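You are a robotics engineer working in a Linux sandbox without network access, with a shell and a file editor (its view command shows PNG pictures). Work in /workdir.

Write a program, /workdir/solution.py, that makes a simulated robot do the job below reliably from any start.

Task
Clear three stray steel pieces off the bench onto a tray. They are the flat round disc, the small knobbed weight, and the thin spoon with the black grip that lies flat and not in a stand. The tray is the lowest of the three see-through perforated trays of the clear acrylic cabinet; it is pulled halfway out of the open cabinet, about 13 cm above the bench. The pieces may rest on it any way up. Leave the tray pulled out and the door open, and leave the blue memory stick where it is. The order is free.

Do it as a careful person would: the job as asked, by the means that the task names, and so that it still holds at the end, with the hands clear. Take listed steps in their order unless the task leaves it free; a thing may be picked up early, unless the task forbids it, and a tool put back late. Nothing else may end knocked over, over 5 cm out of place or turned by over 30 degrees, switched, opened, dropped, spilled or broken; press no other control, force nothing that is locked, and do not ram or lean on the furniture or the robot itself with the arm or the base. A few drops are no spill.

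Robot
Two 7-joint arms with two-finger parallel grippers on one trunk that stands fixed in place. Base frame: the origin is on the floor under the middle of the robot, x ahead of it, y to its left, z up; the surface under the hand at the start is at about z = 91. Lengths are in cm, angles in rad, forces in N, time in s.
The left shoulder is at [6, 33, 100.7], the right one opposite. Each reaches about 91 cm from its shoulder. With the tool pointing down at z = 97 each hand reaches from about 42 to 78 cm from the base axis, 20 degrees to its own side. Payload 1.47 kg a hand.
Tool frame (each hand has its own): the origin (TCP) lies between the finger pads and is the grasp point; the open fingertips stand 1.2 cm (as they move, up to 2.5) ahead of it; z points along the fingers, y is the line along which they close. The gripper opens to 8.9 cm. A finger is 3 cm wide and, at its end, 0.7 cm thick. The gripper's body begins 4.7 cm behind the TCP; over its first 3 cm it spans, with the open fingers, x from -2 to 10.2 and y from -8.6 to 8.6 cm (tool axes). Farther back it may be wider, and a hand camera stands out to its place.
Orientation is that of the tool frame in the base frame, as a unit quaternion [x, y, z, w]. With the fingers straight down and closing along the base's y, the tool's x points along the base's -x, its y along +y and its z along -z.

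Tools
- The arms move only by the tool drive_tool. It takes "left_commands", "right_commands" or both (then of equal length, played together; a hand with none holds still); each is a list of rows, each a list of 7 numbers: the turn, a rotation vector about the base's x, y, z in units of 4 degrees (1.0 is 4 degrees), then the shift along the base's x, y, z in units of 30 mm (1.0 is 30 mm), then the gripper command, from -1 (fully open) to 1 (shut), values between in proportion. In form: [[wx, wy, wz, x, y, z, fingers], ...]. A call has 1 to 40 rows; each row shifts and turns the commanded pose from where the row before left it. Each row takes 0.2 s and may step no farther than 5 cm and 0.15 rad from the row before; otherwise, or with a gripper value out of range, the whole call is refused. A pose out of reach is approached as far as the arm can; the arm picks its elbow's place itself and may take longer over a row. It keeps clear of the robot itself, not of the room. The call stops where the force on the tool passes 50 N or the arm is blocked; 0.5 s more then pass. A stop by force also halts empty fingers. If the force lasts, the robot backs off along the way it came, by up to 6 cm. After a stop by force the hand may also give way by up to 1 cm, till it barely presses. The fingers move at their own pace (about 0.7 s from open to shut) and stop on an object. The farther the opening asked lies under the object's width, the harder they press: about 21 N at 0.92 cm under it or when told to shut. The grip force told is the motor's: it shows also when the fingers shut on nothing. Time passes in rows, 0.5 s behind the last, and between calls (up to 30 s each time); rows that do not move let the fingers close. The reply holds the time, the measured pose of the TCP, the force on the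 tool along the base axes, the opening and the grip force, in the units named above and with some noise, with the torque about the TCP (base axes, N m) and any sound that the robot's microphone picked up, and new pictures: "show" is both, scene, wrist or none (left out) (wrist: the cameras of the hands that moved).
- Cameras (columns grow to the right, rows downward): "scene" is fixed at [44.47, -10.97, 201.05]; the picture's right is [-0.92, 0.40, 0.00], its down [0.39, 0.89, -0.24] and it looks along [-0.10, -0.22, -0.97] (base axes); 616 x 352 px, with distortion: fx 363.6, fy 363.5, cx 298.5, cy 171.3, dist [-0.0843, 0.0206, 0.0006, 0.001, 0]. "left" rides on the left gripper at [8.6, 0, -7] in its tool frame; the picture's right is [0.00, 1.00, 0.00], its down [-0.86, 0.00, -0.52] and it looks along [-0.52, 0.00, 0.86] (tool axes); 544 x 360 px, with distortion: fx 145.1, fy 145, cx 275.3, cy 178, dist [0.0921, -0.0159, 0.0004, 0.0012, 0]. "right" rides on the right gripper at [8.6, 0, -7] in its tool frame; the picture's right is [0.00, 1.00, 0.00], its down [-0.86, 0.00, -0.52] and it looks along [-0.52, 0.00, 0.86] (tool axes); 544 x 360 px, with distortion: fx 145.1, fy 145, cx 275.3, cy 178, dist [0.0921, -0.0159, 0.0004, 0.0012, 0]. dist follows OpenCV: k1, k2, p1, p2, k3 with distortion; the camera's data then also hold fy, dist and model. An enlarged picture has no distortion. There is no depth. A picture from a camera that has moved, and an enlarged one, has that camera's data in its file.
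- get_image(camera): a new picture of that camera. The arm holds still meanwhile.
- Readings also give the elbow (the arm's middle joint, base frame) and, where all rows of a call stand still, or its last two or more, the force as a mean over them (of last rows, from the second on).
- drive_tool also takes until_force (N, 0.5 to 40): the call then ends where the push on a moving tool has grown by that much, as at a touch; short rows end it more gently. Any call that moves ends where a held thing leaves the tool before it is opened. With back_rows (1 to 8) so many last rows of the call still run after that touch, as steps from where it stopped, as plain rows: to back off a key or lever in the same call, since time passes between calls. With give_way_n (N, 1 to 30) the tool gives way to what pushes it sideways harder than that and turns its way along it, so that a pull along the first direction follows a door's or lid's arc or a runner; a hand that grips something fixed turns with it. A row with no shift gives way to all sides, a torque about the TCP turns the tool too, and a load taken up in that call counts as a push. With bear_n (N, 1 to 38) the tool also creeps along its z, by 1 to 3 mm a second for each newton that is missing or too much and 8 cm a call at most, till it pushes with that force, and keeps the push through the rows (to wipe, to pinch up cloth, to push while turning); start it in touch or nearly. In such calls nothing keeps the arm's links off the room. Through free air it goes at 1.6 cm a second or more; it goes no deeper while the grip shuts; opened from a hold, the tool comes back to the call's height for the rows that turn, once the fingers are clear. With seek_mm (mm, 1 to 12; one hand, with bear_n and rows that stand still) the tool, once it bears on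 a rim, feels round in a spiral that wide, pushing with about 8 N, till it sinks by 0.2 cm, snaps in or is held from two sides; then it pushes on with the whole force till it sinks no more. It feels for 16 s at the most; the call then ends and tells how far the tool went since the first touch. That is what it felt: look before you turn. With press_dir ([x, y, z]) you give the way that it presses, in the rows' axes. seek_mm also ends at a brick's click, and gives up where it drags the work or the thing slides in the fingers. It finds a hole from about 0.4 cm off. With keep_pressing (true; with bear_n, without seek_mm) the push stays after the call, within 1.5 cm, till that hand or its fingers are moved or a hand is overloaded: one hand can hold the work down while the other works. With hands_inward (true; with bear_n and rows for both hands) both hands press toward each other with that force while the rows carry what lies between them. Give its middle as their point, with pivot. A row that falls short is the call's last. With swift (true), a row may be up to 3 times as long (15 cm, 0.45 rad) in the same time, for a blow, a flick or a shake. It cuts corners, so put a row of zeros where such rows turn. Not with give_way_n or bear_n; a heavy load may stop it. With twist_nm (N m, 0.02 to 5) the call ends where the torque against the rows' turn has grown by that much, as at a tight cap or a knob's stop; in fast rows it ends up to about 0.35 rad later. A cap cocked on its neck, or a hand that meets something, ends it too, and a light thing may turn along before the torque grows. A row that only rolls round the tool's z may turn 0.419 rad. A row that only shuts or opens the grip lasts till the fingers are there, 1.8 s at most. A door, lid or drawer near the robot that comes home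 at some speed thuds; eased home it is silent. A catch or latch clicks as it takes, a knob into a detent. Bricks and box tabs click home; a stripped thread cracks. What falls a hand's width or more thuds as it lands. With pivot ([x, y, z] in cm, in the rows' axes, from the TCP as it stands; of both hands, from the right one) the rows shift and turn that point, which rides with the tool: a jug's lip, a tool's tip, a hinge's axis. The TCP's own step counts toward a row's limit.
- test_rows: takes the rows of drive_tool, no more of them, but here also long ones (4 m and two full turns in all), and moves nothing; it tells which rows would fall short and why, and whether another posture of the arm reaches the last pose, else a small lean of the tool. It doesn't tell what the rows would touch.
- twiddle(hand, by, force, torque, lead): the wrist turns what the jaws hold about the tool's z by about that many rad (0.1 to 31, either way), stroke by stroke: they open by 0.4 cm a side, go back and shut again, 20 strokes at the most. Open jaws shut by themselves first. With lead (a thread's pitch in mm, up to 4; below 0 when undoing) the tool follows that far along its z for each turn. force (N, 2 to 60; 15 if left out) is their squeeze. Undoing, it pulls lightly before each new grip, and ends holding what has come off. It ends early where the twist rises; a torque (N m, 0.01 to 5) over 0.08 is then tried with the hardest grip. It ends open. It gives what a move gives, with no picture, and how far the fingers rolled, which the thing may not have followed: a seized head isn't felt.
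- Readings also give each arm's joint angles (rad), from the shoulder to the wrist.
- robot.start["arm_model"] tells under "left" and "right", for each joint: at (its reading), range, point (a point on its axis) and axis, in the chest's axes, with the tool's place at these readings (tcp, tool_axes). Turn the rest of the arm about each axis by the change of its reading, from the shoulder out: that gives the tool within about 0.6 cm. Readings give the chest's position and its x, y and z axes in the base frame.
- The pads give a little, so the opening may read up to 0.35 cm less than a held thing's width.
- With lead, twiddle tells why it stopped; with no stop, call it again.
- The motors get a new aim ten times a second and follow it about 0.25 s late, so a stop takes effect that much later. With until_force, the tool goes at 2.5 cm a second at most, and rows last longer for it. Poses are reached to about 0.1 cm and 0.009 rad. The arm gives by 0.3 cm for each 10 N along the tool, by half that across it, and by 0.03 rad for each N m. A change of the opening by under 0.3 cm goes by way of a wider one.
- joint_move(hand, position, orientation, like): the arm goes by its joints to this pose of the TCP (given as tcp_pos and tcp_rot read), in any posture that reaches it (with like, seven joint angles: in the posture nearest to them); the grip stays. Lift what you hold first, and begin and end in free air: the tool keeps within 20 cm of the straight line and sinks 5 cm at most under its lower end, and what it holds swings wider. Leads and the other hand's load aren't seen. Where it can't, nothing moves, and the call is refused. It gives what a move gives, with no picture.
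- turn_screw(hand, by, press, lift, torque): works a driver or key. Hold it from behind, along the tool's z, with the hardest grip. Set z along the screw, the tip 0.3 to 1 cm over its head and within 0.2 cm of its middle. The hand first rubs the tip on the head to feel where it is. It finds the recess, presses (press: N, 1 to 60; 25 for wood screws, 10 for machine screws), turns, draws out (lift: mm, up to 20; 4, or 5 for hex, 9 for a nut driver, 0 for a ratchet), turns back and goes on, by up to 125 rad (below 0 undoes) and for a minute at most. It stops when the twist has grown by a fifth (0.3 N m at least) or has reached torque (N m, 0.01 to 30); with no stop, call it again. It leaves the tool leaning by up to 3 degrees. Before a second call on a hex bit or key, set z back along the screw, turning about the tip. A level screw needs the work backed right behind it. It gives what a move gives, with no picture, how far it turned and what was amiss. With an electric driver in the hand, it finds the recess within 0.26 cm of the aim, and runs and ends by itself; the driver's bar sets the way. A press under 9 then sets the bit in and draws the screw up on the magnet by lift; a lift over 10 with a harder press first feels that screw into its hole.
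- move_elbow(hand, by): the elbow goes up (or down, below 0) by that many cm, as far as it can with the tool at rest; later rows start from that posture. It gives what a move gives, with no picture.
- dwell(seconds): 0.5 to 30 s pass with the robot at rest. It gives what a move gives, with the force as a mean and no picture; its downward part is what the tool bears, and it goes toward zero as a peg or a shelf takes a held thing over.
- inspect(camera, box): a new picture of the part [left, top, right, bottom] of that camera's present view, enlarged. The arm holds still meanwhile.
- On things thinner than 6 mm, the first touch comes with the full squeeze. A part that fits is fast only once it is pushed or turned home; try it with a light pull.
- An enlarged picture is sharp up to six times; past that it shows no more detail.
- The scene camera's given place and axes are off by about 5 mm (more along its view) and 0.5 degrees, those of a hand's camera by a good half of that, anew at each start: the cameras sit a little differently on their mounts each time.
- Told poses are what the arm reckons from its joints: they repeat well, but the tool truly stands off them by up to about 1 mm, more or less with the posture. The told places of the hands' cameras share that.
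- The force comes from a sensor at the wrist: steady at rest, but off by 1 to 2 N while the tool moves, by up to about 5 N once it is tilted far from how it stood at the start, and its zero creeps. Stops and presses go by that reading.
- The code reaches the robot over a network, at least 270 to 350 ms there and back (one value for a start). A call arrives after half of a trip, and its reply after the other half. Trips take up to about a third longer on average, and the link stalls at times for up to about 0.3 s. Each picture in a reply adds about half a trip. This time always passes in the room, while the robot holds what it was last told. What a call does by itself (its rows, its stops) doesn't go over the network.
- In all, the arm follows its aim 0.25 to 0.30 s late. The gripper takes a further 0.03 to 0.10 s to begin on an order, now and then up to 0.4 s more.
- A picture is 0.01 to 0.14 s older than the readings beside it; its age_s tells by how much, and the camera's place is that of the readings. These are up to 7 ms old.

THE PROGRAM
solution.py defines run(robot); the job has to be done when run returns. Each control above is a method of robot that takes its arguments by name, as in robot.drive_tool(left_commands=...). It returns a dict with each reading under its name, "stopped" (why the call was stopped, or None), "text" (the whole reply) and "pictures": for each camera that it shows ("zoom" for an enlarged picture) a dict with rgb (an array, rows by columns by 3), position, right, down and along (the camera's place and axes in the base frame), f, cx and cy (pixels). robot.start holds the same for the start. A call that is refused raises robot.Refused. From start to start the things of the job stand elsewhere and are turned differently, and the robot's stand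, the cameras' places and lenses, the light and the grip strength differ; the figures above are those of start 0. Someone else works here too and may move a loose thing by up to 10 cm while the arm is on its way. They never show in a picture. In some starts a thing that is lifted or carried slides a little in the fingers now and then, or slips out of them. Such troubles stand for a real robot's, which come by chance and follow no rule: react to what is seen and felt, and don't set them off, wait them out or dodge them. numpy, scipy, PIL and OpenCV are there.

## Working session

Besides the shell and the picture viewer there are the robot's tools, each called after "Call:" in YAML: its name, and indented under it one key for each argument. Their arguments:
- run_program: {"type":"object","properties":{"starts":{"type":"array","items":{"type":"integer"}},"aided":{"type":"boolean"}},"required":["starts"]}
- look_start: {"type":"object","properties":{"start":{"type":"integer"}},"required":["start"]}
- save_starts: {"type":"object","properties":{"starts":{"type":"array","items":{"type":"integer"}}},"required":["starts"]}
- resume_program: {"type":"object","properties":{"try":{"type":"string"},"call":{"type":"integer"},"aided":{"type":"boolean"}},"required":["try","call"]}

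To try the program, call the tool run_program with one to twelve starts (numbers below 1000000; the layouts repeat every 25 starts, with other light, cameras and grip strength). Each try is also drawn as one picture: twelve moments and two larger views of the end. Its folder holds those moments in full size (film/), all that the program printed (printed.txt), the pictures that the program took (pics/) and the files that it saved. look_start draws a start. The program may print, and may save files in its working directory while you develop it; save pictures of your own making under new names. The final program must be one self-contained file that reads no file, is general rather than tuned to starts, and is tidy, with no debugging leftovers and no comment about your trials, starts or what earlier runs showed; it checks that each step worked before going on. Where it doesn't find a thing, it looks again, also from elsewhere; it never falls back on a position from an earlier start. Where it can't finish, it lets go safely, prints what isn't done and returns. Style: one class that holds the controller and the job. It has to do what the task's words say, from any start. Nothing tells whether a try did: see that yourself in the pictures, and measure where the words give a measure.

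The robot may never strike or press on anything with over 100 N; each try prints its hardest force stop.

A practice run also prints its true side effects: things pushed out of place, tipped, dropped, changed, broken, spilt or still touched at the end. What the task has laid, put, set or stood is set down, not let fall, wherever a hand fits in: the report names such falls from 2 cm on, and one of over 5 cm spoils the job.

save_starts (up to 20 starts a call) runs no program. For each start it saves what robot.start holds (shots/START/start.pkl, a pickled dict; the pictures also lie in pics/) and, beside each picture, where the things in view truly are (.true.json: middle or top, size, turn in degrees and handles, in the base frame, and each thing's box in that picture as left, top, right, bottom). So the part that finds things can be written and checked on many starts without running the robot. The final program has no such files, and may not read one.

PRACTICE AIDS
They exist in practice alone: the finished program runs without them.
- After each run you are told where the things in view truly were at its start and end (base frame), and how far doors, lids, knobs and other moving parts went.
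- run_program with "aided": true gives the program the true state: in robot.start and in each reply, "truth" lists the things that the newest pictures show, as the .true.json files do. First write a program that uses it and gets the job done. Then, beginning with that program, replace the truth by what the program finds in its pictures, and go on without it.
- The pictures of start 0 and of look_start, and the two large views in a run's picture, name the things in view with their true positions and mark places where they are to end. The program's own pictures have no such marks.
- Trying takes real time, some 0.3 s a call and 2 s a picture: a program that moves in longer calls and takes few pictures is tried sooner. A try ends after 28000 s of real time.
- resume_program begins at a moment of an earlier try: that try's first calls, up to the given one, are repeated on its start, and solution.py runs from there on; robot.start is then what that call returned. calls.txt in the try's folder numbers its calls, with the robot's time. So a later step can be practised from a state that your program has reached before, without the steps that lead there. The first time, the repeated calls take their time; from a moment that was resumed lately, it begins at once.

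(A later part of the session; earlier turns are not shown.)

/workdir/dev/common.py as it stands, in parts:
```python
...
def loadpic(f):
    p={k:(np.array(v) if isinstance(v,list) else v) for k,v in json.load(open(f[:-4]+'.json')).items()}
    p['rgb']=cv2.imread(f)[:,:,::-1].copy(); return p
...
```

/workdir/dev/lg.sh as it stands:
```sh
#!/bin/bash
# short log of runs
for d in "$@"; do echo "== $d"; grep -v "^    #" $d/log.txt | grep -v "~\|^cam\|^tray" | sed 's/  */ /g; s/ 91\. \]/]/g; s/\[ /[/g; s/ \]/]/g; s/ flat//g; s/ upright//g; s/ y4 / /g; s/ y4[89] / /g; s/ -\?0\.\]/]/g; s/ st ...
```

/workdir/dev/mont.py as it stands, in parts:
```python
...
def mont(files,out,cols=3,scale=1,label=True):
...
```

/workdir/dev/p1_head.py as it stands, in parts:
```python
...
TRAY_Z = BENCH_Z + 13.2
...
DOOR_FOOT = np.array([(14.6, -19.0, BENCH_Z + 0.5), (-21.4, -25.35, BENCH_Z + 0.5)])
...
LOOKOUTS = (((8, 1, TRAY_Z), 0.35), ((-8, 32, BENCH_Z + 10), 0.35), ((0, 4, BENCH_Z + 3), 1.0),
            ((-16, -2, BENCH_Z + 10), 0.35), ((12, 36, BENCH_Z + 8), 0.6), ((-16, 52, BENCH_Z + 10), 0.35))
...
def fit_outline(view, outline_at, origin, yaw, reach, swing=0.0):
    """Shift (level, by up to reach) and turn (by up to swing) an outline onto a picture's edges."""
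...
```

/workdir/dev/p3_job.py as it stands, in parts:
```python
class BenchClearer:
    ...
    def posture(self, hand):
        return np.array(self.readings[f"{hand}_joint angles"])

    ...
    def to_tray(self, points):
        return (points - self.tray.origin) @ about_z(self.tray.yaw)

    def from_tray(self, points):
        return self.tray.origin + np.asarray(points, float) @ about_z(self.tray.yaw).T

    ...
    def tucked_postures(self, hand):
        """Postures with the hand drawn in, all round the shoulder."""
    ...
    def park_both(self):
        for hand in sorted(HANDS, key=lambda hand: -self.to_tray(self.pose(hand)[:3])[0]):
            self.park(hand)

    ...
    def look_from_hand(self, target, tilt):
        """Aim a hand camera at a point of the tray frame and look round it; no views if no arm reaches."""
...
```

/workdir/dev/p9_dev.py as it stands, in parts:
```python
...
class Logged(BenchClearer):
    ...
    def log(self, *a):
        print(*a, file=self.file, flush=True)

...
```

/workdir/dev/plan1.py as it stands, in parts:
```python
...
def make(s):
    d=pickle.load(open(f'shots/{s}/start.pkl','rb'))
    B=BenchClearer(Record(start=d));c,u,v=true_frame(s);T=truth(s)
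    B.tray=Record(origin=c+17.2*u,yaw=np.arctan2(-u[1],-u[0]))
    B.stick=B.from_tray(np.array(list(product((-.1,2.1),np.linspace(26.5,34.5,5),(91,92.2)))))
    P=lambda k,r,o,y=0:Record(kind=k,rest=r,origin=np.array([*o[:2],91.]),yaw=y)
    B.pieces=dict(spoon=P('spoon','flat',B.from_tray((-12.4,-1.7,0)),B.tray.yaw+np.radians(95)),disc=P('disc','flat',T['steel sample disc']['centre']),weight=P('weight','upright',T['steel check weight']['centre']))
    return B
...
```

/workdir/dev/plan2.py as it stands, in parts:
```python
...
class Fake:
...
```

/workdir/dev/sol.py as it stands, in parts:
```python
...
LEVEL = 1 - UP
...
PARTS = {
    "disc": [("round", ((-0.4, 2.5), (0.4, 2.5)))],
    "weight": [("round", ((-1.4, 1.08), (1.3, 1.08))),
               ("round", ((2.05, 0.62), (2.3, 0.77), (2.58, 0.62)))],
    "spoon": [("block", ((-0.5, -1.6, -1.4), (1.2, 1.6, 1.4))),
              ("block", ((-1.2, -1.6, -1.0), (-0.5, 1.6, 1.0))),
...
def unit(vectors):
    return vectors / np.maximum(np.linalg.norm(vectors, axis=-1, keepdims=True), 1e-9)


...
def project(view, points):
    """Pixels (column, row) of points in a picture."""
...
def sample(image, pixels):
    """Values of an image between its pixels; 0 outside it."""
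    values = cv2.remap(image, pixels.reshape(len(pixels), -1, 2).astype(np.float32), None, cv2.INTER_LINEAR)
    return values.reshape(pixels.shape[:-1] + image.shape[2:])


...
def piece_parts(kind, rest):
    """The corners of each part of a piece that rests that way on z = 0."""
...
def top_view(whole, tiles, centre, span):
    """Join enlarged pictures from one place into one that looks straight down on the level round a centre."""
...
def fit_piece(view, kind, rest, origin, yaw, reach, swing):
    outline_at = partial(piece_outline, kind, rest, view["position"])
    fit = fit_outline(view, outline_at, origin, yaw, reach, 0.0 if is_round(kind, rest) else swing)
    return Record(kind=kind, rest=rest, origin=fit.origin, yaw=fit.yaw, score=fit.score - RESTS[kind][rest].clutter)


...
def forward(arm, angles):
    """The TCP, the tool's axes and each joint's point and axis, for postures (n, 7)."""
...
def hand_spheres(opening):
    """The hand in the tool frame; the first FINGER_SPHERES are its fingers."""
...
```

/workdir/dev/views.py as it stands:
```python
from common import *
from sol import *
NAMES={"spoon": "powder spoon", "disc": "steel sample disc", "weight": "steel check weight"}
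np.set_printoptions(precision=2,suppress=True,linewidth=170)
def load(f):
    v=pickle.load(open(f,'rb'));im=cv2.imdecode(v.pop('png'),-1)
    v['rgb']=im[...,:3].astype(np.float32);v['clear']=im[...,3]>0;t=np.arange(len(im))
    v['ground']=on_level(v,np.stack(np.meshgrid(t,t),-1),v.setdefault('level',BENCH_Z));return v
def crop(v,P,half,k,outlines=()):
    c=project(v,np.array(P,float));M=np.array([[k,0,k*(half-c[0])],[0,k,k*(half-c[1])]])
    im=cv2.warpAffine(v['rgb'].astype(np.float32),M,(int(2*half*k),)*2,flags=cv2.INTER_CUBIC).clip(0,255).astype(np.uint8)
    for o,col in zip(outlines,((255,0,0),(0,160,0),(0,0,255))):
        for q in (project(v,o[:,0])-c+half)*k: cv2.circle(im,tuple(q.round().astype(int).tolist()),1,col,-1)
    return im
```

```bash
cd /workdir; dev/lg.sh runs/012_start{2,10,18,13,3} | cut -c1-200
```

```text
== runs/012_start2
v1 v2 v3 TROUBLE survey the hand camera doesn't see the tray where it seemed to be
v4 v5 v6 refined 0.39 [-0.4 -0.85] shelf [16.91 -0.12 104.2] -3.8
identify 9s spoon [-12.1 -1.5] y94 s0.58 err[0.1 0.2] | disc [-15.8 16.5] y3 s0.51 err[0. 0.4] | weight [0.5 10.4] y3 s0.28 err[0.2 0.3]
v7 close spoon [-12.2 -1.8] y93 s0.04 err[0. -0.1]
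pick spoon left cost 1.5 h-86>0 t55
v8 close spoon [13.9 10.8 104.2] y-179 s0.42 err[0.2 0.1]
v9 close disc [-15.6 16.2] y3 s0.46 err[0.1 0.1]
pick disc left cost 1.1 h4>-15 t45
TROUBLE the fingers missed the disc
v10 v11 TROUBLE survey the hand camera doesn't see the tray where it seemed to be
v12 v13 v14 refined 0.29 [-0.4 -0.91] shelf [16.87 0. 104.2] -4.1
identify 10s spoon [13.8 10.8 104.2] y-179 s0.87 err[0.2 0.1] | disc [-15.3 20.2] s0.86 err[-0. 0.3] | weight [0.5 10.4] s0.19 err[0.2 0.2]
v15 TROUBLE the disc isn't where it should be
v16 v17 refined 0.29 [-0.4 -1.12] shelf [16.87 0. 104.2] -4.1
identify 10s spoon [13.9 10.8 104.2] y-179 s0.84 err[0.2 0.1] | disc [-15.3 19.9] s0.42 err[-0. -0.] | weight [0.5 10.2] s0.19 err[0.2 0.]
end real 514 cpu 96 sim 274
== runs/012_start10
v1 v2 TROUBLE survey no free way for the right arm
v3 TROUBLE survey the right arm took another posture
v4 v5 refined 0.61 [-0.89 0.95] shelf [16.98 0.03 104.2] -3.9
identify 6s spoon [-12. -1.5] y94 s0.53 err[0.2 0.1] | disc [5. 22.6] y3 s0.96 err[0.2 -0.] | weight [-24.6 37.3] y3 s0.35 err[0.4 0.1]
v6 close spoon [-12.2 -1.7] y95 s0.35 err[-0.1 -0.2]
pick spoon left cost 1.5 h-85>-15 t55
v7 close spoon [13.9 10.6 104.2] y164 s0.43 err[0.1 -0.]
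v8 close disc [4.8 22.5] y3 s0.52 err[0.1 -0.2]
pick disc left cost 1.8 h-56>-15 t45
v9 close disc [7.4 3. 104.2] y3 s0.51 err[0.1 0.]
v10 close weight [-25.1 37.1] y3 s0.29 err[-0.1 -0.1]
pick weight left cost 0.7 h-146>-45 t30
v11 close weight [5.4 -4.5 104.2] y3 s0.18 err[0.1 -0.1]
v12 v13 refined 0.55 [-0.84 0.95] shelf [16.92 0.05 104.2] -4.0
identify 11s spoon [13.8 10.7 104.2] y163 s0.78 err[0.1 0.] | disc [7.3 3.2 104.2] y3 s1.08 err[0.1 0.2] | weight [5.3 -4.4 104.2] y3 s0.65 err[0.1 -0.]
end real 565 cpu 100 sim 302
== runs/012_start18
v1 v2 v3 refined 0.66 [0. -1.35] shelf [16.99 0.19 104.2] -3.8
identify 12s spoon [-11.9 -1.7] y93 s0.55 err[0.3 -0.4] | disc [-23.4 37.3] y3 s0.51 err[0.4 -0.9] | weight [9.3 20.9] y3 s0.43 err[0.1 -0.7]
v4 close spoon [-12.2 -1.4] y95 s0.34 err[-0.2 -0.1]
pick spoon left cost 1.6 h-84>-15 t55
v5 close spoon [13.8 10.4 104.2] y166 s0.39 err[0.1 -0.1]
v6 close disc [-23.8 38.2] y3 s0.39 err[0. 0.]
v7 close disc [-23.8 38.1] y3 s0.47 err[0. -0.1]
pick disc left cost 1.2 h79>0 t30
TROUBLE the fingers missed the disc
v8 v9 refined 0.56 [-0.06 -1.47] shelf [17.04 0.3 104.2] -3.8
identify 13s spoon [13.8 10.3 104.2] y165 s0.75 err[0. -0.2] | disc [-21.8 29.7] y3 s0.34 err[0.4 -0.8] | weight [9.3 20.8] y3 s0.48 err[-0. -0.8]
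v10 close disc [-22.2 30.4] y3 s0.49 err[0. -0.1]
pick disc left cost 0.9 h64>0 t30
TROUBLE stopped in row 5 (left hand): the held thing left the tool; the commanded pose is now the measured one
v11 v12 refined 0.57 [-0.06 -1.47] shelf [17.04 0.33 104.2] -3.9
identify 13s spoon [13.7 10.4 104.2] y166 s0.70 err[0. -0.2] | disc [5.6 11.3] y3 s0.37 err[0. -0.7] | weight [9.2 20.9] y3 s0.50 err[-0. -0.8]
v13 close weight [9.2 21.5] y3 s0.23 err[-0. -0.1]
pick weight left cost 1.7 h-86>-75 t45
v14 close weight [7.4 -4.8 104.2] y3 s0.29 err[0. -0.1]
TROUBLE no way to take the disc
v15 v16 refined 0.59 [-0.06 -1.47] shelf [17.04 0.3 104.2] -3.8
identify 12s spoon [14.2 9.7 104.2] y-118 s0.54 err[0. -0.2] | disc [5.6 11.3] y3 s0.21 err[0. -0.7] | weight [7.4 -4.8 104.2] y3 s0.75 err[0.1 -0.2]
TROUBLE no way to take the disc
v17 v18 refined 0.58 [-0.06 -1.47] shelf [17.04 0.3 104.2] -3.8
identify 12s spoon [14.2 9.7 104.2] y-118 s0.35 err[0. -0.2] | disc [5.6 11.3] y3 s0.11 err[0. -0.7] | weight [7.4 -4.9 104.2] y3 s0.80 err[0. -0.2]
v19 identify 13s spoon [14.2 9.7 104.2] y-118 s0.35 err[0. -0.2] | disc [5.6 11.3] y3 s0.11 err[0. -0.7] | weight [7.4 -4.9 104.2] y3 s0.80 err[0. -0.2]
v20 identify 15s spoon [14.2 9.7 104.2] y-118 s0.35 err[0. -0.2] | disc [5.6 11.3] y3 s0.11 err[0. -0.7] | weight [7.4 -4.9 104.2] y3 s1.05 err[0. -0.2]
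v21 identify 17s spoon [14.2 9.7 104.2] y-118 s0.35 err[0. -0.2] | disc [5.6 11.3] y3 s0.17 err[0. -0.7] | weight [7.4 -4.9 104.2] y3 s1.05 err[0. -0.2]
end real 881 cpu 187 sim 497
== runs/012_start13
v1 v2 v3 refined 0.68 [1.86 -0.17] shelf [16.95 0.08 104.2] -3.8
identify 15s spoon [-12. -1.5] y93 s0.53 err[0.2 -0.1] | disc [-13.1 33.1] y3 s0.45 err[0.2 -0.3] | weight [-21.2 8.4] y3 s0.42 err[0.2 -0.]
v4 close spoon [-12.2 -1.5] y94 s0.32 err[-0.1 -0.]
pick spoon left cost 1.9 h-86>-15 t55
v5 close spoon [13.8 10.3 104.2] y165 s0.35 err[-0. 0.]
v6 close disc [-13.5 33.2] y3 s0.43 err[-0.2 -0.2]
pick disc left cost 1.3 h4>-15 t45
TROUBLE stopped in row 3 (left hand): the held thing left the tool; the commanded pose is now the measured one
v7 v8 refined 0.63 [1.92 -0.11] shelf [16.9 0.02 104.2] -3.8
identify 10s spoon [13.9 10.3 104.2] y164 s0.76 err[0.2 0.1] | disc [-12.8 33.3] y3 s0.48 err[0.3 -0.3] | weight [-21.3 8.4] y3 s0.43 err[0.2 -0.]
v9 close disc [-13.3 33.6] y3 s0.44 err[-0.2 0.1]
pick disc left cost 1.3 h4>-15 t45
TROUBLE stopped in row 10 (left hand): the held thing left the tool; the commanded pose is now the measured one
v10 v11 refined 0.64 [1.92 -0.17] shelf [16.89 0.07 104.2] -3.8
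identify 16s spoon [13.9 10.3 104.2] y165 s0.76 err[0.2 0.] | disc [-8.2 22.] y3 s0.45 err[0.2 -0.2] | weight [-21.2 8.4] y3 s0.45 err[0.2 -0.1]
v12 close disc [-8.4 22.1] y3 s0.40 err[-0. -0.2]
pick disc left cost 1.2 h4>-15 t45
v13 close disc [5.6 2.8 104.2] y3 s0.33 err[-0.1 -0.]
v14 close weight [-21.3 8.5] y3 s0.16 err[0.1 0.1]
pick weight right cost 1.3 h34>-15 t30
v15 close weight [5.3 -4.5 104.2] y3 s0.21 err[0.1 0.]
v16 v17 refined 0.63 [1.86 0.06] shelf [16.96 -0.12 104.2] -3.9
identify 14s spoon [13.9 10.2 104.2] y164 s0.76 err[0.2 0.1] | disc [5.9 2.6 104.2] y3 s1.03 err[0.2 -0.1] | weight [5.4 -4.7 104.2] y3 s0.77 err[0.1 -0.]
end real 678 cpu 118 sim 348
== runs/012_start3
v1 v2 v3 refined 0.63 [-0.89 -0.22] shelf [17.23 0.11 104.2] -49.1
identify 17s spoon [-12.1 -1.8] y94 s0.57 err[-0.3 -0.1] | disc [-5. 46.8] s0.52 err[-0.4 0.1] | weight [5.4 23.3] s0.25 err[-0.2 -0.]
v4 close spoon [-12. -1.5] y94 s0.31 err[0.1 0.1]
pick spoon right cost 1.1 h-86>-180 t0
TROUBLE stopped in row 20 (right hand): the force on the tool changed by as much as was asked; the commanded pose now lies on the row's line, as far along as the tool got
v5 v6 refined 0.64 [-0.89 -0.22] shelf [17.23 0.11 104.2] -49.1
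identify 15s spoon [-17.1 -2.2] y93 s0.54 err[-0.2 -0.1] | disc [-5. 46.8] s0.53 err[-0.4 0.] | weight [5.4 23.3] s0.29 err[-0.2 0.]
v7 close spoon [-17.1 -1.8] y94 s0.31 err[-0. 0.1]
pick spoon right cost 1.2 h-86>-180 t0
v8 close spoon [7.6 13. 104.2] y0 s0.32 err[0.1 -0.1]
v9 close disc [-4.7 46.9] s0.41 err[-0.1 -0.1]
pick disc right cost 1.1 h79>30 t15
v10 close disc [5.6 2.9 104.2] s0.45 err[0.1 -0.2]
v11 close weight [5.7 23.3] s0.23 err[-0. -0.2]
pick weight right cost 0.8 h-26>-30 t30
v12 close weight [7.4 -4.7 104.2] s0.16 err[-0.1 -0.2]
v13 v14 refined 0.64 [-0.89 -0.33] shelf [17.15 0.04 104.2] -48.6
identify 18s spoon [7.6 12.9 104.2] y-1 s0.51 err[-0.1 -0.2] | disc [5.3 2.8 104.2] s0.95 err[-0.2 -0.2] | weight [7.3 -4.6 104.2] s0.60 err[0. -0.2]
end real 531 cpu 89 sim 274
```

```bash
cd /workdir && cat > dev/lp.sh <<'E'
#!/bin/bash
# motion log around pattern: lp.sh run pattern before after
grep -B${3:-8} -A${4:-3} "$2" $1/log.txt | cut -c1-150 | sed 's/  */ /g; s/drive //; s/steel sample //; s/steel check //; s/\[[^]]*\] -> //; s/stopped in //; s/ (\(left\|right\) hand)//'
E
chmod +x dev/lp.sh; dev/lp.sh runs/012_start18 "#.*held thing" 12 3; echo; dev/lp.sh runs/012_start13 "#.*held thing" 12 3; echo;  dev/lp.sh runs/012_start3 "TROUBLE" 7 0
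```

```text
pick disc left cost 0.9 h64>0 t30 [29.97 14.06 93.83] [ 57.61 -15.06 107.03]
 #99 t217.6 l 22 5 [30.04 14.17 94.59 1.04 0.52] F [0.0, 0.1, -0.3] w 7.79 
 #100 t219.5 l 5 5 [29.98 14.05 93.86 1.04 0.52] F [0.0, 0.2, -0.2] w 7.79 
 #101 t222.4 l 3 [29.99 14.04 93.87 1.04 0.52] F [0.1, 0.2, -0.1] w 4.88 
 #102 t223.9 l 3 8 [29.98 14.03 94.54 1.05 0.52] F [0.0, 0.4, -1.3] w 4.88 
 ~ disc [30.1, 14.3, 92.1] 0 -173.0
 #103 t228.6 l 19 8 [ 27.58 10.26 102.24 1.04 0.52] F [0.1, 0.4, -1.4] w 4.88 
 ~ disc [27.7, 10.5, 99.8] 0 -173.0
 #104 t231.9 l 12 [ 43.76 -3.25 102.37 0.45 0.53] F [0.1, 0.3, -1.3] w 4.81 
 ~ disc [44.2, -3.1, 99.7] 0 156.0
 #105 t233.9 l 5 [ 43.66 -3.31 109.97 0.45 0.52] F [0.0, 0.1, -1.2] w 4.81 
 ~ disc [44.0, -3.1, 107.3] 1 156.0
 #106 t235.7 l 11 [ 47.73 -6.77 110.09 0.3 0.52] F [0.4, -0.1, -0.9] w 0.0 row 5: the held thing left the tool
 ~ disc [53.9, -6.0, 93.5] 102 97.0
 #107 t240.4 l 19 8 [ 44.18 -7.88 117.39 0.31 0.52] F [0.2, 0.2, -0.1] w 0.0 
 ~ disc [56.5, -6.0, 91.4] 180 162.0

close spoon flat [ 13.8 10.3 104.2] y165 s0.35 err[-0. 0. 0.]
 #52 t112.3 l 1 [ 76.8 -0.27 113.22 -0.33 0.96] F [-0.3, 0.2, -0.2] w 7.84 
 #53 t114.1 joint l 0 [ 71.69 23.83 119.39 0.19 0.81] F [-0.4, 0.5, 0.1] w 7.84 dq0.04 
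 #54 t115.8 joint l 0 [ 60.07 41.67 115.24 0.8 0.46] F [-0.2, 0.5, -0.2] w 7.84 dq0.00 
 #55 t117.7 joint l 0 [ 52.49 21.51 100.75 0. 0.78] F [0.1, 0.2, -0.4] w 7.84 dq0.00 
 view 6 left 1
close disc flat [-13.5 33.2 91. ] y3 s0.43 err[-0.2 -0.2 0. ]
pick disc left cost 1.3 h4>-15 t45 [58.48 21.63 93.78] [ 75.24 -9.54 106.98]
 #58 t124.3 l 20 5 [58.45 21.66 94.61 0. 0.79] F [-0.6, 0.1, -0.2] w 7.84 
 #59 t126.3 l 6 5 [58.51 21.62 93.77 0. 0.79] F [0.0, 0.1, 0.0] w 7.84 
 #60 t128.9 l 3 [58.51 21.59 93.79 -0. 0.79] F [0.1, 0.3, -0.3] w 4.88 
 ~ disc [59.2, 21.5, 91.4] 0 -88.0
 #61 t131.2 l 3 8 [58.5 21.69 94.46 -0. 0.79] F [-0.5, 0.2, -0.5] w 0.0 row 3: the held thing left the tool; the 
 ~ disc [59.4, 22.0, 91.4] 0 -90.0
 #62 t136.3 l 21 8 [ 52.21 21.71 101.48 -0. 0.79] F [-0.2, 0.0, -0.3] w 0.0 
TROUBLE row 3: the held thing left the tool; the commanded pose is now the measured one
--
 #83 t171.8 joint l 0 [ 45.84 30.99 106.77 0.7 0.49] F [-0.5, 0.1, -0.4] w 7.76 dq0.02 
 #84 t173.6 joint l 0 [ 52.78 21.74 100.89 0. 0.79] F [-0.4, 0.3, 0.1] w 7.76 dq0.01 
 view 9 left 1
close disc flat [-13.3 33.6 91. ] y3 s0.44 err[-0.2 0.1 0. ]
pick disc left cost 1.3 h4>-15 t45 [58.69 22.09 93.78] [ 75.29 -9.48 106.98]
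 #87 t180.3 l 21 5 [58.68 22.08 94.51 -0. 0.78] F [-0.4, 0.3, -0.1] w 7.76 
 #88 t182.1 l 5 5 [58.65 22.08 93.84 -0. 0.79] F [-1.0, 0.1, 0.1] w 7.76 
 #89 t184.9 l 3 [58.64 22.09 93.87 -0. 0.79] F [-0.7, 0.2, 2.6] w 4.83 
 #90 t186.4 l 3 8 [58.68 22.07 94.34 -0. 0.78] F [-0.5, 0.1, -1.4] w 4.83 
 ~ disc [59.4, 22.1, 91.9] 1 -90.0
 #91 t191.2 l 20 8 [ 52.41 22.11 100.82 -0. 0.78] F [-0.3, 0.1, -1.0] w 4.83 
 ~ disc [53.2, 22.1, 98.4] 1 -90.0
 #92 t193.9 l 12 [ 61.25 9.82 100.89 -0.12 0.78] F [-0.3, -0.4, -1.4] w 0.0 row 10: the held thing left the too
 ~ disc [63.4, 10.4, 91.4] 0 -92.0
TROUBLE row 10: the held thing left the tool; the commanded pose is now the measured one
 #93 t196.1 joint l 0 [ 50.25 24.85 108.38 0.61 0.47] F [-0.6, 0.3, 0.1] w 0.0 dq0.01 

 #34 t63.7 joint r 0 [ 31.47 -50.31 103.55 -2.36 -0. ] F [0.2, 0.0, -0.1] w 6.0 dq0.00 
 view 4 right 1
close spoon flat [-12. -1.5 91. ] y94 s0.31 err[0.1 0.1 0. ]
pick spoon right cost 1.1 h-86>-180 t0 [ 31.82 -50.15 93.82] [ 55.5 -55.33 107.02]
 #37 t72.1 r 21 5 [ 31.9 -50.14 95.88 -2.35 -0. ] F [0.6, -0.2, 1.2] w 6.0 row 20: the force on the tool change
 ~ powder spoon [31.8, -43.1, 92.4] 90 -124.0
 #38 t77.2 r 21 8 [ 31.89 -50.2 105.56 -2.35 0. ] F [0.1, 0.0, 0.2] w 6.0 
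TROUBLE row 20: the force on the tool changed by as much as was asked; the commanded pose now lies on the row's line, as far a
```

```bash
cd /workdir
python3 - <<'E'
import json,glob,re
T=json.load(open(glob.glob('/workdir/shots/1/pics/*scene.true.json')[0]))
for t in (T if isinstance(T,list) else T.get('things',T)):
    if any(k in t['name'] for k in('disc','weight','spoon')): print(t)
for f in sorted(glob.glob('/workdir/runs/01[0-2]*/log.txt')):
    L=open(f).read().split('\n');i=0
    while i<len(L):
        if L[i].startswith('pick disc'):
            out=f[14:-8]+' '+re.search(r't-?\d+',L[i][20:]).group(0);z0=float(L[i].split('[')[1].split(']')[0].split()[2]);i+=1
            while L[i].startswith('    '):
                m=re.search(r'\[(.*?)\] F \[(.*?)\] w ([\d.]+)',L[i])
                if m:
                    p=list(map(float,m.group(1).split()));w=float(m.group(3))
                    if w<6:
                        if '|' not in out: out+=' dz%.2f Fz%s |'%(p[2]-z0,m.group(2).split(',')[2])
                        out+=' %.2f'%w
                        if '~' in L[i+1] and w>0: out+='(%.1f)'%(float(L[i+1].split('->')[1].split(']')[0].split(',')[2])-91.4-(p[2]-z0))
                i+=1
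            print(out)
        i+=1
E
```

```text
{'name': 'powder spoon', 'centre': [58.0, 2.0, 92.4], 'size': [2.8, 3.2, 12.4], 'yaw': 91.0, 'tilt': 90, 'foot_top_z': [91.0, 93.8], 'box': [286, 187, 330, 201]}
{'name': 'steel sample disc', 'centre': [49.9, 16.6, 91.4], 'size': [5.0, 5.0, 0.8], 'yaw': 96.0, 'tilt': 0, 'foot_top_z': [91.0, 91.8], 'box': [345, 152, 362, 169]}
{'name': 'steel check weight', 'centre': [68.4, 0.9, 93.0], 'size': [2.2, 2.2, 4.0], 'yaw': -132.0, 'tilt': 0, 'foot_top_z': [91.0, 95.0], 'box': [305, 224, 314, 231]}
010_start6 t45 dz0.04 Fz 0.1 | 4.87(-0.0) 4.87(-0.1) 4.87(-0.1) 4.87(-0.1) 4.87(0.0) 4.87(-0.1)
011_start0 t-15 dz0.00 Fz 0.4 | 4.84 4.84(0.0) 4.84(0.0) 4.84(-0.0) 0.00
011_start0 t-15 dz0.04 Fz 0.6 | 4.96(2.8) 4.96(-0.0) 4.96(-0.0) 4.96(-0.1) 4.96(-0.1) 4.96(-0.0)
011_start1 t45 dz-0.03 Fz -0.2 | 4.89 4.89(0.0) 4.89(0.1) 4.89(0.0) 4.89(-0.0) 4.89(0.0)
011_start15 t45 dz0.01 Fz 0.5 | 4.92(2.8) 4.92(0.0) 4.92(-0.1) 4.92(-0.0) 4.92(0.0) 4.92(-0.0)
011_start17 t-30 dz0.06 Fz 0.0 | 0.00
011_start17 t-30 dz0.12 Fz -0.1 | 4.83(2.7) 4.83(-0.1) 4.83(-0.1) 4.83(-0.1) 4.83(-0.2) 4.83(-0.1)
011_start21 t-30 dz0.07 Fz -0.2 | 4.88(2.7) 4.88(-0.1) 4.88(-0.1) 4.88(-0.1) 0.00 0.00
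011_start21 t55 dz0.07 Fz -0.3 | 4.97(2.7) 4.97(-0.0) 4.97(-0.1) 4.97(-0.1) 4.97(-0.1) 4.97(-0.2)
011_start9 t45 dz0.06 Fz -0.1 | 4.92(2.7) 4.92(-0.1) 4.92(-0.0) 4.92(-0.1) 4.92(-0.1) 4.92(-0.1)
012_start1 t45 dz0.03 Fz 0.0 | 4.89 4.89(-0.1) 4.89(-0.0) 4.89(-0.1) 4.89(-0.0) 4.89(-0.1) 4.89(-0.0)
012_start10 t45 dz0.06 Fz 0.0 | 4.88 4.88(0.0) 4.88(-0.1) 4.88(0.0) 4.88(-0.1) 4.88(-0.1) 4.88(-0.1)
012_start13 t45 dz0.01 Fz -0.3 | 4.88(-0.0) 0.00 0.00
012_start13 t45 dz0.09 Fz 2.6 | 4.83 4.83(-0.1) 4.83(-0.0) 0.00
012_start13 t45 dz0.10 Fz 2.4 | 4.88 4.88(-0.0) 4.88(-0.1) 4.72(-0.4) 4.72(-0.4) 4.72(-0.4) 4.72(-0.4) 4.72 4.72
012_start17 t45 dz0.03 Fz -0.3 | 0.00
012_start17 t63 dz0.04 Fz -0.1 | 4.93 4.93(-0.0) 4.93(-0.0) 4.93(0.0) 4.93(-0.0) 4.93(-0.0) 4.93(-0.0)
012_start18 t30 dz0.03 Fz 0.6 | 0.00
012_start18 t30 dz0.04 Fz -0.1 | 4.88 4.88(-0.0) 4.88(-0.0) 4.81(-0.2) 4.81(-0.2) 0.00 0.00
012_start2 t45 dz0.78 Fz 10.2 | 0.00
012_start21 t45 dz0.07 Fz 0.0 | 4.88 4.88(-0.1) 4.88(-0.1) 4.88(-0.1) 4.67(-0.4) 4.67(-0.4) 4.67(-0.4)
012_start3 t15 dz0.02 Fz 0.1 | 4.83 4.83(0.0) 4.83(-0.0) 4.83(-0.1) 4.83(-0.1) 4.83(-0.1) 4.83(-0.0)
```

```bash
cd /workdir && grep -n "close disc" runs/012_start13/log.txt runs/012_start1/log.txt | head -3; ls runs/012_start13/pics | head -80 | tr '\n' ' '; ls runs/012_start2/pics | tr '\n' ' ' | cut -c1-600
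```

```text
runs/012_start13/log.txt:46:close disc flat [-13.5  33.2  91. ] y3 s0.43 err[-0.2 -0.2  0. ]
runs/012_start13/log.txt:68:close disc flat [-13.3  33.6  91. ] y3 s0.44 err[-0.2  0.1  0. ]
runs/012_start13/log.txt:92:close disc flat [-8.4 22.1 91. ] y3 s0.40 err[-0.  -0.2  0. ]
000_left.json 000_left.png 000_right.json 000_right.png 000_scene.json 000_scene.png 001_scene.json 001_scene.png 002_zoom.json 002_zoom.png 003_zoom.json 003_zoom.png 004_zoom.json 004_zoom.png 005_zoom.json 005_zoom.png 006_zoom.json 006_zoom.png 007_zoom.json 007_zoom.png 008_zoom.json 008_zoom.png 009_zoom.json 009_zoom.png 010_zoom.json 010_zoom.png 019_right.json 019_right.png 020_zoom.json 020_zoom.png 021_zoom.json 021_zoom.png 023_zoom.json 023_zoom.png 024_zoom.json 024_zoom.png 028_scene.json 028_scene.png 029_zoom.json 029_zoom.png 030_zoom.json 030_zoom.png 031_zoom.json 031_zoom.png 032_zoom.json 032_zoom.png 033_zoom.json 033_zoom.png 034_zoom.json 034_zoom.png 035_zoom.json 035_zoom.png 036_zoom.json 036_zoom.png 037_zoom.json 037_zoom.png 042_left.json 042_left.png 043_zoom.json 043_zoom.png 061_left.json 061_left.png 063_zoom.json 063_zoom.png 069_left.json 069_left.png 070_zoom.json 070_zoom.png 082_right.json 082_right.png 083_zoom.json 083_zoom.png 084_zoom.json 084_zoom.png 086_zoom.json 086_zoom.png 087_zoom.json 087_zoom.png 089_scene.json 089_scene.png 000_left.json 000_left.png 000_right.json 000_right.png 000_scene.json 000_scene.png 001_scene.json 001_scene.png 002_zoom.json 002_zoom.png 003_zoom.json 003_zoom.png 004_zoom.json 004_zoom.png 005_zoom.json 005_zoom.png 006_zoom.json 006_zoom.png 007_zoom.json 007_zoom.png 008_zoom.json 008_zoom.png 009_zoom.json 009_zoom.png 010_zoom.json 010_zoom.png 022_left.json 022_left.png 023_zoom.json 023_zoom.png 024_zoom.json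 024_zoom.png 025_zoom.json 025_zoom.png 026_zoom.json 026_zoom.png 030_scene.json 030_scene.png 031_zoom.json 031_zoom.png 032_zoom.json 032_zoom.png 033_zoom.json 033_zoom.pn
```

```bash
cd /workdir && cat > dev/slides.py <<'E'
import json,glob,re,sys
Z={'disc':91.4,'weight':93.0,'spoon':92.4}
for f in sorted(sum([glob.glob('/workdir/runs/%s*/log.txt'%a) for a in sys.argv[1:]],[])):
    L=open(f).read().split('\n');i=0
    while i<len(L):
        if L[i].startswith('pick '):
            k=L[i].split()[1];W={'disc':5,'weight':2.2,'spoon':3.2}[k]
            out=f[14:-8]+' '+k+' '+re.search(r' t-?\d+',L[i][20:]).group(0);z0=None;i+=1;bad=False
            while L[i].startswith('    '):
                m=re.search(r'\[(.*?)\] F \[(.*?)\] w ([\d.]+)',L[i])
                if m:
                    p=list(map(float,m.group(1).split()));w=float(m.group(3))
                    if w<W+1:
                        if z0 is None: z0=p[2];out+=' w%.2f'%w
                        elif w==0: out+=' OUT';bad=True
                        elif '~' in L[i+1]:
                            d=float(L[i+1].split('->')[1].split(']')[0].split(',')[2])-Z[k]-(p[2]-z0);bad|=abs(d)>.22
                            out+=' %.1f/%s'%(d,L[i+1].split(']')[-1].split()[0])
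                i+=1
            if bad: print(out)
        i+=1
E
python3 dev/slides.py 010 011 012; cd dev; python3 - <<'E'
from views import *
ims=[]
for f in ('runs/012_start13/pics/','runs/012_start1/pics/','runs/012_start17/pics/'):
    L=open(f[:-5]+'log.txt').read().split('\n')
    n=[int(L[i-1].split()[1]) for i in range(len(L)) if L[i].startswith('close disc')][0 if '17' not in f else 1]
    v=load(f[:-5]+'view%02da.pkl'%n);c=np.array(v['truth']['steel sample disc']['centre'])
    for g in sorted(glob.glob(f+'*zoom.png')):
        p=loadpic(g)
        if np.linalg.norm(p['position']-v['position'])<1: ims.append(cv2.resize(crop(p,c,3.2*p['f']/np.linalg.norm(c-p['position']),2),(400,400)));break
print(len(ims));mont(ims,'/tmp/a.png',3)
E
```

```text
011_start0 disc  t-15 w4.84 0.0/0 0.0/1 -0.0/0 OUT
011_start0 spoon  t55 w3.20 -0.0/90 -2.2/82 -2.7/77 -2.9/80 -2.5/85
011_start21 disc  t-30 w4.88 0.0/0 0.0/1 -0.0/0 OUT OUT
011_start21 spoon  t55 w3.20 0.0/91 0.0/91 0.1/91 -0.7/84 -0.6/85
012_start13 spoon  t55 w3.20 -0.0/90 -0.3/88 -0.3/87 -0.3/87 -0.3/88 -0.3/88
012_start13 disc  t45 w4.88 OUT OUT
012_start13 disc  t45 w4.83 0.0/1 0.1/1 OUT
012_start13 disc  t45 w4.88 0.1/0 0.0/0 -0.3/2 -0.3/2 -0.3/3 -0.3/1
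012_start13 weight  t30 w2.16 -0.0/0 0.1/0 0.0/0 -0.0/0 -0.4/0 -0.5/0
012_start18 disc  t30 w4.88 0.0/0 0.0/0 -0.2/0 -0.2/1 OUT OUT
012_start18 weight  t45 w2.16 -0.0/0 -2.4/2 -2.5/2 -2.4/2 -3.5/90 -2.4/1
012_start21 disc  t45 w4.88 -0.0/0 -0.0/0 -0.0/0 -0.3/2 -0.3/2 -0.3/0
012_start3 spoon  t0 w3.20 0.0/90 -0.0/90 -0.4/88 -0.4/88 -0.4/88 -0.4/89
3
```

View /tmp/a.png

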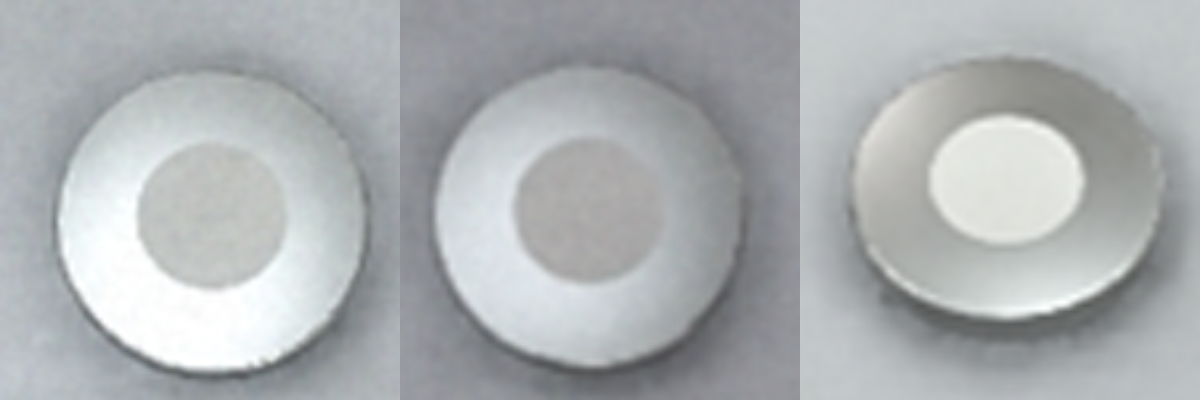

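```bash
cd /workdir && dev/lp.sh runs/012_start18 "pick weight" 0 32; echo; dev/lp.sh runs/012_start10 "TROUBLE" 7 0
```

```text
pick weight left cost 1.7 h-86>-75 t45 [60.79 4.18 94.17] [ 57.08 -21.69 107.37]
 #134 t296.5 l 21 5 [60.75 4.18 94.93 -1.57 0.78] F [0.2, 0.6, -0.1] w 5.0 
 #135 t298.4 l 5 5 [60.76 4.24 94.17 -1.57 0.78] F [0.2, 0.5, 0.0] w 5.0 
 #136 t300.9 l 3 [60.76 4.24 94.2 -1.57 0.78] F [0.1, 0.5, 0.0] w 2.16 
 #137 t302.4 l 3 8 [60.86 4.15 94.93 -1.57 0.78] F [0.2, 0.6, -1.2] w 2.16 
 ~ weight [60.9, 3.3, 93.7] 0 83.0
 #138 t307.1 l 19 8 [ 60.79 10.48 101.19 -1.58 0.79] F [0.3, 0.6, -1.3] w 1.57 
 ~ weight [60.7, 9.3, 97.6] 2 85.0
 #139 t308.8 l 4 [ 60.3 6.25 101.25 -1.55 0.78] F [0.4, 0.7, -1.2] w 1.57 
 ~ weight [60.2, 5.1, 97.6] 2 87.0
 #140 t310.9 l 6 [ 60.32 6.22 110.31 -1.54 0.79] F [0.2, 0.6, -1.6] w 1.57 
 ~ weight [60.3, 5.1, 106.7] 2 87.0
 #141 t315.1 l 16 [ 57.01 -21.66 110.34 -1.38 0.78] F [0.3, 0.5, -1.3] w 1.57 
 ~ powder spoon [62.3, -12.8, 105.6] 90 -173.0
 ~ weight [57.2, -22.8, 106.7] 2 95.0
 #142 t317.1 l 21 2.5 [ 57.03 -21.7 109.83 -1.38 0.78] F [0.2, 0.4, 0.2] w 1.57 row 6: the force on the tool chan
 ~ weight [57.2, -22.8, 106.2] 1 95.0
 #143 t318.9 l 19 5 [ 57. -21.69 109.82 -1.38 0.78] F [0.2, 0.4, 0.3] w 1.57 row 5: the force on the tool change
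 #144 t321.2 l 19 9 [ 57.02 -21.64 109.81 -1.37 0.79] F [-0.3, 0.2, 0.7] w 1.57 row 8: the force on the tool chang
 #145 t323.3 l 2 [ 57.06 -21.61 109.72 -1.38 0.78] F [0.2, 0.5, -0.3] w 4.97 
 #146 t328.6 l 22 8 [ 55.89 -15.4 116.99 -1.38 0.78] F [0.4, 0.4, -0.4] w 4.97 
 view 14 left 1
close weight upright [ 7.4 -4.8 104.2] y3 s0.29 err[ 0. -0.1 -0. ]
TROUBLE no way to take the disc
 #149 t333.2 l 1 [ 55.89 -15.43 116.97 -1.38 0.78] F [0.2, 0.3, -0.5] w 8.87 
 #150 t335.3 joint l 0 [ 50.5 -15.67 117.44 -0.93 0.51] F [0.0, 0.6, -0.2] w 8.87 dq0.00 
 #151 t337.4 joint l 0 [ 48.34 -13.71 121.27 -0.33 0.55] F [0.2, 0.0, -0.3] w 8.87 dq0.01 
 view 15 left 2
 #157 t343.3 joint l 0 [ 49.67 28. 125.86 0.78 0.26] F [0.3, 0.3, -0.2] w 8.87 dq0.01 
 #158 t345.4 joint l 0 [ 25.91 44.5 126.73 1.83 -0. ] F [0.1, 0.4, -0.4] w 8.87 dq0.01 
 view 16 scene 3
refined 0.59 [-0.06 -1.47 0. ] shelf [ 17.04 0.3 104.2 ] -3.8
identify 12s spoon flat [ 14.2 9.7 104.2] y-118 s0.54 err[ 0. -0.2 0. ] | disc flat [ 5.6 11.3 91. ] y3 s0.21 err[ 0. -0.7 0. ] | weight upright

 #11 t14.4 joint l 0 [ 33.57 25.65 128.14 -2.09 -0.01] F [0.2, -0.3, -0.1] w 8.88 dq0.02 
 #12 t16.1 joint l 0 [ 28.2 39.01 126.71 -1.04 0. ] F [0.3, 0.2, 0.8] w 8.88 dq0.02 
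 #13 t18.1 joint r 0 [ 30.95 -18.77 130.27 2.33 -0.05] F [0.3, 0.0, -0.2] w 8.88 dq0.02 
 #14 t20.0 joint r 0 [ 36.77 -18.85 127.93 1.51 0.02] F [0.2, 0.2, -0.2] w 8.88 dq0.03 
 #15 t22.1 joint r 0 [ 42.32 -20.03 125.57 0.7 0.2 ] F [0.2, 0.2, -0.1] w 8.88 dq0.03 
 #16 t24.0 joint r 0 [ 47.39 -22.37 122.98 -0.08 0.35] F [0.5, 0.0, -0.2] w 8.88 dq0.02 
 view 2 right 2
TROUBLE survey no free way for the right arm
 #22 t41.8 joint r 0 [ 47.37 -22.35 123.01 -0.07 0.35] F [0.3, 0.0, -0.1] w 8.88 dq0.02 
 view 3 right 2
 #28 t54.9 joint r 0 [ 19.75 -40.55 154.42 -0.13 1.13] F [0.1, -0.1, 0.1] w 8.88 dq0.51 
TROUBLE survey the right arm took another posture
```

```bash
cd /workdir/dev && export OMP_NUM_THREADS=1 OPENBLAS_NUM_THREADS=1; cat > /tmp/l.py <<'E'
import sys;sys.path.insert(0,'/workdir/dev')
from plan2 import *
from views import load,crop
B=make(2);ims=[]
for n in ('02b','05b','10b','16b'):
    v=load('runs/012_start2/view%s.pkl'%n);f=fit_outline(v,tray_outline,B.tray.origin,B.tray.yaw,2.5,.02);g=fit_outline(v,tray_outline,B.tray.origin,B.tray.yaw,.4,.005)
    print(n,v['camera'],'prior',B.to_tray(v['tray'].origin),'%.3f'%(v['tray'].yaw-B.tray.yaw),'%.2f %.2f'%(f.score,g.score),B.to_tray(f.origin),B.to_tray(g.origin))
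    ims.append(crop(v,B.from_tray((4,0,TRAY_Z)),240,1))
v=load('runs/012_start2/view07a.pkl');ims.append(cv2.resize(v['rgb'].astype(np.uint8),(480,480)))
v=load('runs/012_start2/view15a.pkl');ims.append(cv2.resize(v['rgb'].astype(np.uint8),(480,480)))
mont(ims,'/tmp/a.png',3)
E
python3 /tmp/l.py; head -2 ../runs/012_start2/log.txt
```

```text
02b left prior [0.63 0.95 0.  ] 0.007 0.04 0.04 [ 0.33 -2.31  0.  ] [ 0.35 -0.09  0.  ]
05b left prior [0.63 0.95 0.  ] 0.007 0.39 0.39 [0.34 0.08 0.  ] [0.34 0.08 0.  ]
10b left prior [0.29 0.07 0.  ] 0.003 0.02 0.02 [ 0.36 -1.91  0.  ] [0.32 0.25 0.  ]
16b left prior [0.33 0.02 0.  ] -0.001 0.29 0.29 [0.28 0.02 0.  ] [0.28 0.02 0.  ]
cam {'left': array([ 0.57, -0.03, -0.48]), 'right': array([ 0.  , -0.08, -0.31])}
  view 1 scene 3
```

View /tmp/a.png

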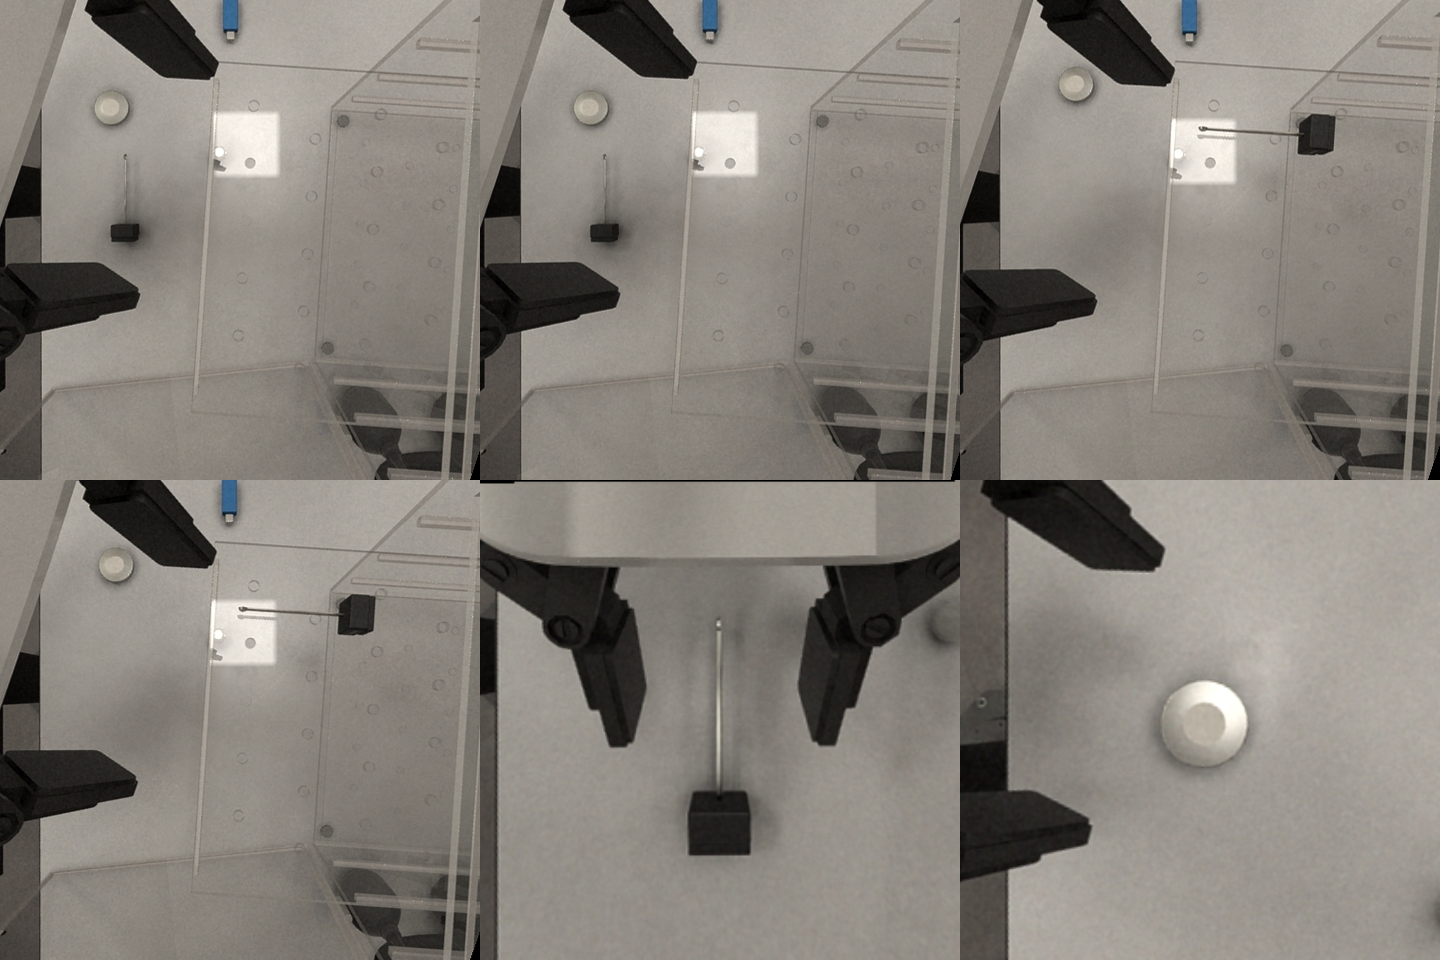

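```bash
cd /workdir/dev && export OMP_NUM_THREADS=1 OPENBLAS_NUM_THREADS=1 && cat > /tmp/l.py <<'E'
import sys;sys.path.insert(0,'/workdir/dev')
from plan2 import *
from views import load,crop
print([(n,round(load('runs/012_start2/view%s.pkl'%n)['clear'].mean(),2)) for n in ('02b','05b','10b','16b','07a','15a')])
S=hand_spheres(8.88);d=np.linalg.norm(S[:,:3]-(8.6+.57,0,-7-.48),axis=1)-S[:,3]-.4;print(np.sort(d)[:14].round(2).tolist())
B=make(10);F=B.robot=Fake(B);B.look=lambda *a:1
B.look_from_hand(*LOOKOUTS[0])
P=B.tucked_postures('right');print(B.posture('right'),B.from_tray(DOOR_FOOT))
def tr(h,q): print(h,q,forward(B.arms[h],q).tcp)
B.travel=tr;B.park_both()
print(sorted(set(np.degrees(P[:,0]).round())))
E
python3 /tmp/l.py
```

```text
[('02b', np.float64(0.09)), ('05b', np.float64(0.48)), ('10b', np.float64(0.08)), ('16b', np.float64(0.43)), ('07a', np.float64(0.13)), ('15a', np.float64(0.02))]
[-1.18, 0.04, 0.04, 0.53, 0.53, 0.69, 0.69, 0.96, 0.96, 2.64, 6.07, 6.07, 6.07, 6.07]
[ 0.36 -0.36  0.    1.75 -0.15  1.43  0.43] [[ 58.28 -42.17  91.5 ]
 [ 21.93 -46.    91.5 ]]
right [-1.57 -0.56  0.    1.64 -0.    2.06  1.3 ] [[  5.99 -56.02 126.69]]
[np.float64(-120.0), np.float64(-105.0), np.float64(-90.0), np.float64(-75.0), np.float64(0.0), np.float64(15.0), np.float64(30.0), np.float64(45.0), np.float64(60.0), np.float64(75.0), np.float64(90.0)]
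```

```bash
cd /workdir/dev && export OMP_NUM_THREADS=1 OPENBLAS_NUM_THREADS=1 && cat > /tmp/d.py <<'E'
import sys;sys.path.insert(0,'/workdir/dev')
from views import *
import sol
V=[]
for f in sorted(glob.glob('runs/012*/view*a.pkl'))+sorted(glob.glob('runs/011_start[02]*/view*.pkl')):
    if 'start2/' in f: continue
    d=pickle.load(open(f,'rb'));t=d['truth'].get(NAMES['disc'])
    if not t or abs(t['centre'][2]-d['level'])>1: continue
    v=load(f);c=np.array(t['centre'])
    if sample(np.float32(v['clear']),project(v,c+np.array([[3,0,0],[-3,0,0],[0,3,0],[0,-3,0]]))).min()<1: continue
    v=top_view(v,[v],np.r_[c[:2],v['level']],12)
    V.append((v,c,d['cuts'],t['tilt']>90))
for name,prof in (('.8',((0,2.5),(.8,2.5))),('.4',((0,2.5),(.4,2.5))),('.3',((0,2.5),(.3,2.5))),('.5',((0,2.5),(.5,2.5)))):
    sol.PARTS['disc']=[('round',prof)];piece_parts.cache_clear();R={}
    for v,c,cuts,fl in V:
        p=fit_piece(v,'disc','flat',np.r_[c[:2],v['level']],0,.8,0);u=unit((c-v['position'])*LEVEL)
        R.setdefault((cuts,fl),[]).append((p.score,(p.origin-c)@u))
    print(name,' | '.join('%s n%d s%.2f min%.2f b%.2f'%(k,len(r),np.mean(r,0)[0],np.min(r,0)[0],np.mean(r,0)[1]) for k,r in sorted(R.items())))
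E
python3 /tmp/d.py
```

```text
Traceback (most recent call last):
  File "/tmp/d.py", line 8, in <module>
    if not t or abs(t['centre'][2]-d['level'])>1: continue
                                   ~^^^^^^^^^
KeyError: 'level'
```

```bash
cd /workdir/dev && export OMP_NUM_THREADS=1 OPENBLAS_NUM_THREADS=1 && sed -i "s/d\['level'\]/d.get('level',91)/" /tmp/d.py && python3 /tmp/d.py
```

```text
.8 (1, False) n23 s0.40 min0.24 b0.00 | (1, True) n3 s0.46 min0.32 b0.02 | (2, False) n4 s0.45 min0.43 b0.06 | (2, True) n5 s0.00 min-0.27 b0.45 | (3, False) n16 s0.45 min0.06 b-0.05 | (3, True) n5 s0.41 min0.34 b0.39
.4 (1, False) n23 s0.46 min0.28 b0.19 | (1, True) n3 s0.48 min0.41 b0.33 | (2, False) n4 s0.42 min0.41 b0.38 | (2, True) n5 s-0.02 min-0.28 b0.36 | (3, False) n16 s0.47 min0.05 b0.03 | (3, True) n5 s0.46 min0.40 b0.48
.3 (1, False) n23 s0.47 min0.30 b0.22 | (1, True) n3 s0.51 min0.41 b0.38 | (2, False) n4 s0.44 min0.40 b0.46 | (2, True) n5 s-0.01 min-0.28 b0.41 | (3, False) n16 s0.47 min0.04 b0.06 | (3, True) n5 s0.47 min0.41 b0.54
.5 (1, False) n23 s0.44 min0.27 b0.15 | (1, True) n3 s0.46 min0.36 b0.24 | (2, False) n4 s0.41 min0.40 b0.29 | (2, True) n5 s-0.01 min-0.28 b0.32 | (3, False) n16 s0.46 min0.05 b0.01 | (3, True) n5 s0.44 min0.38 b0.48
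```

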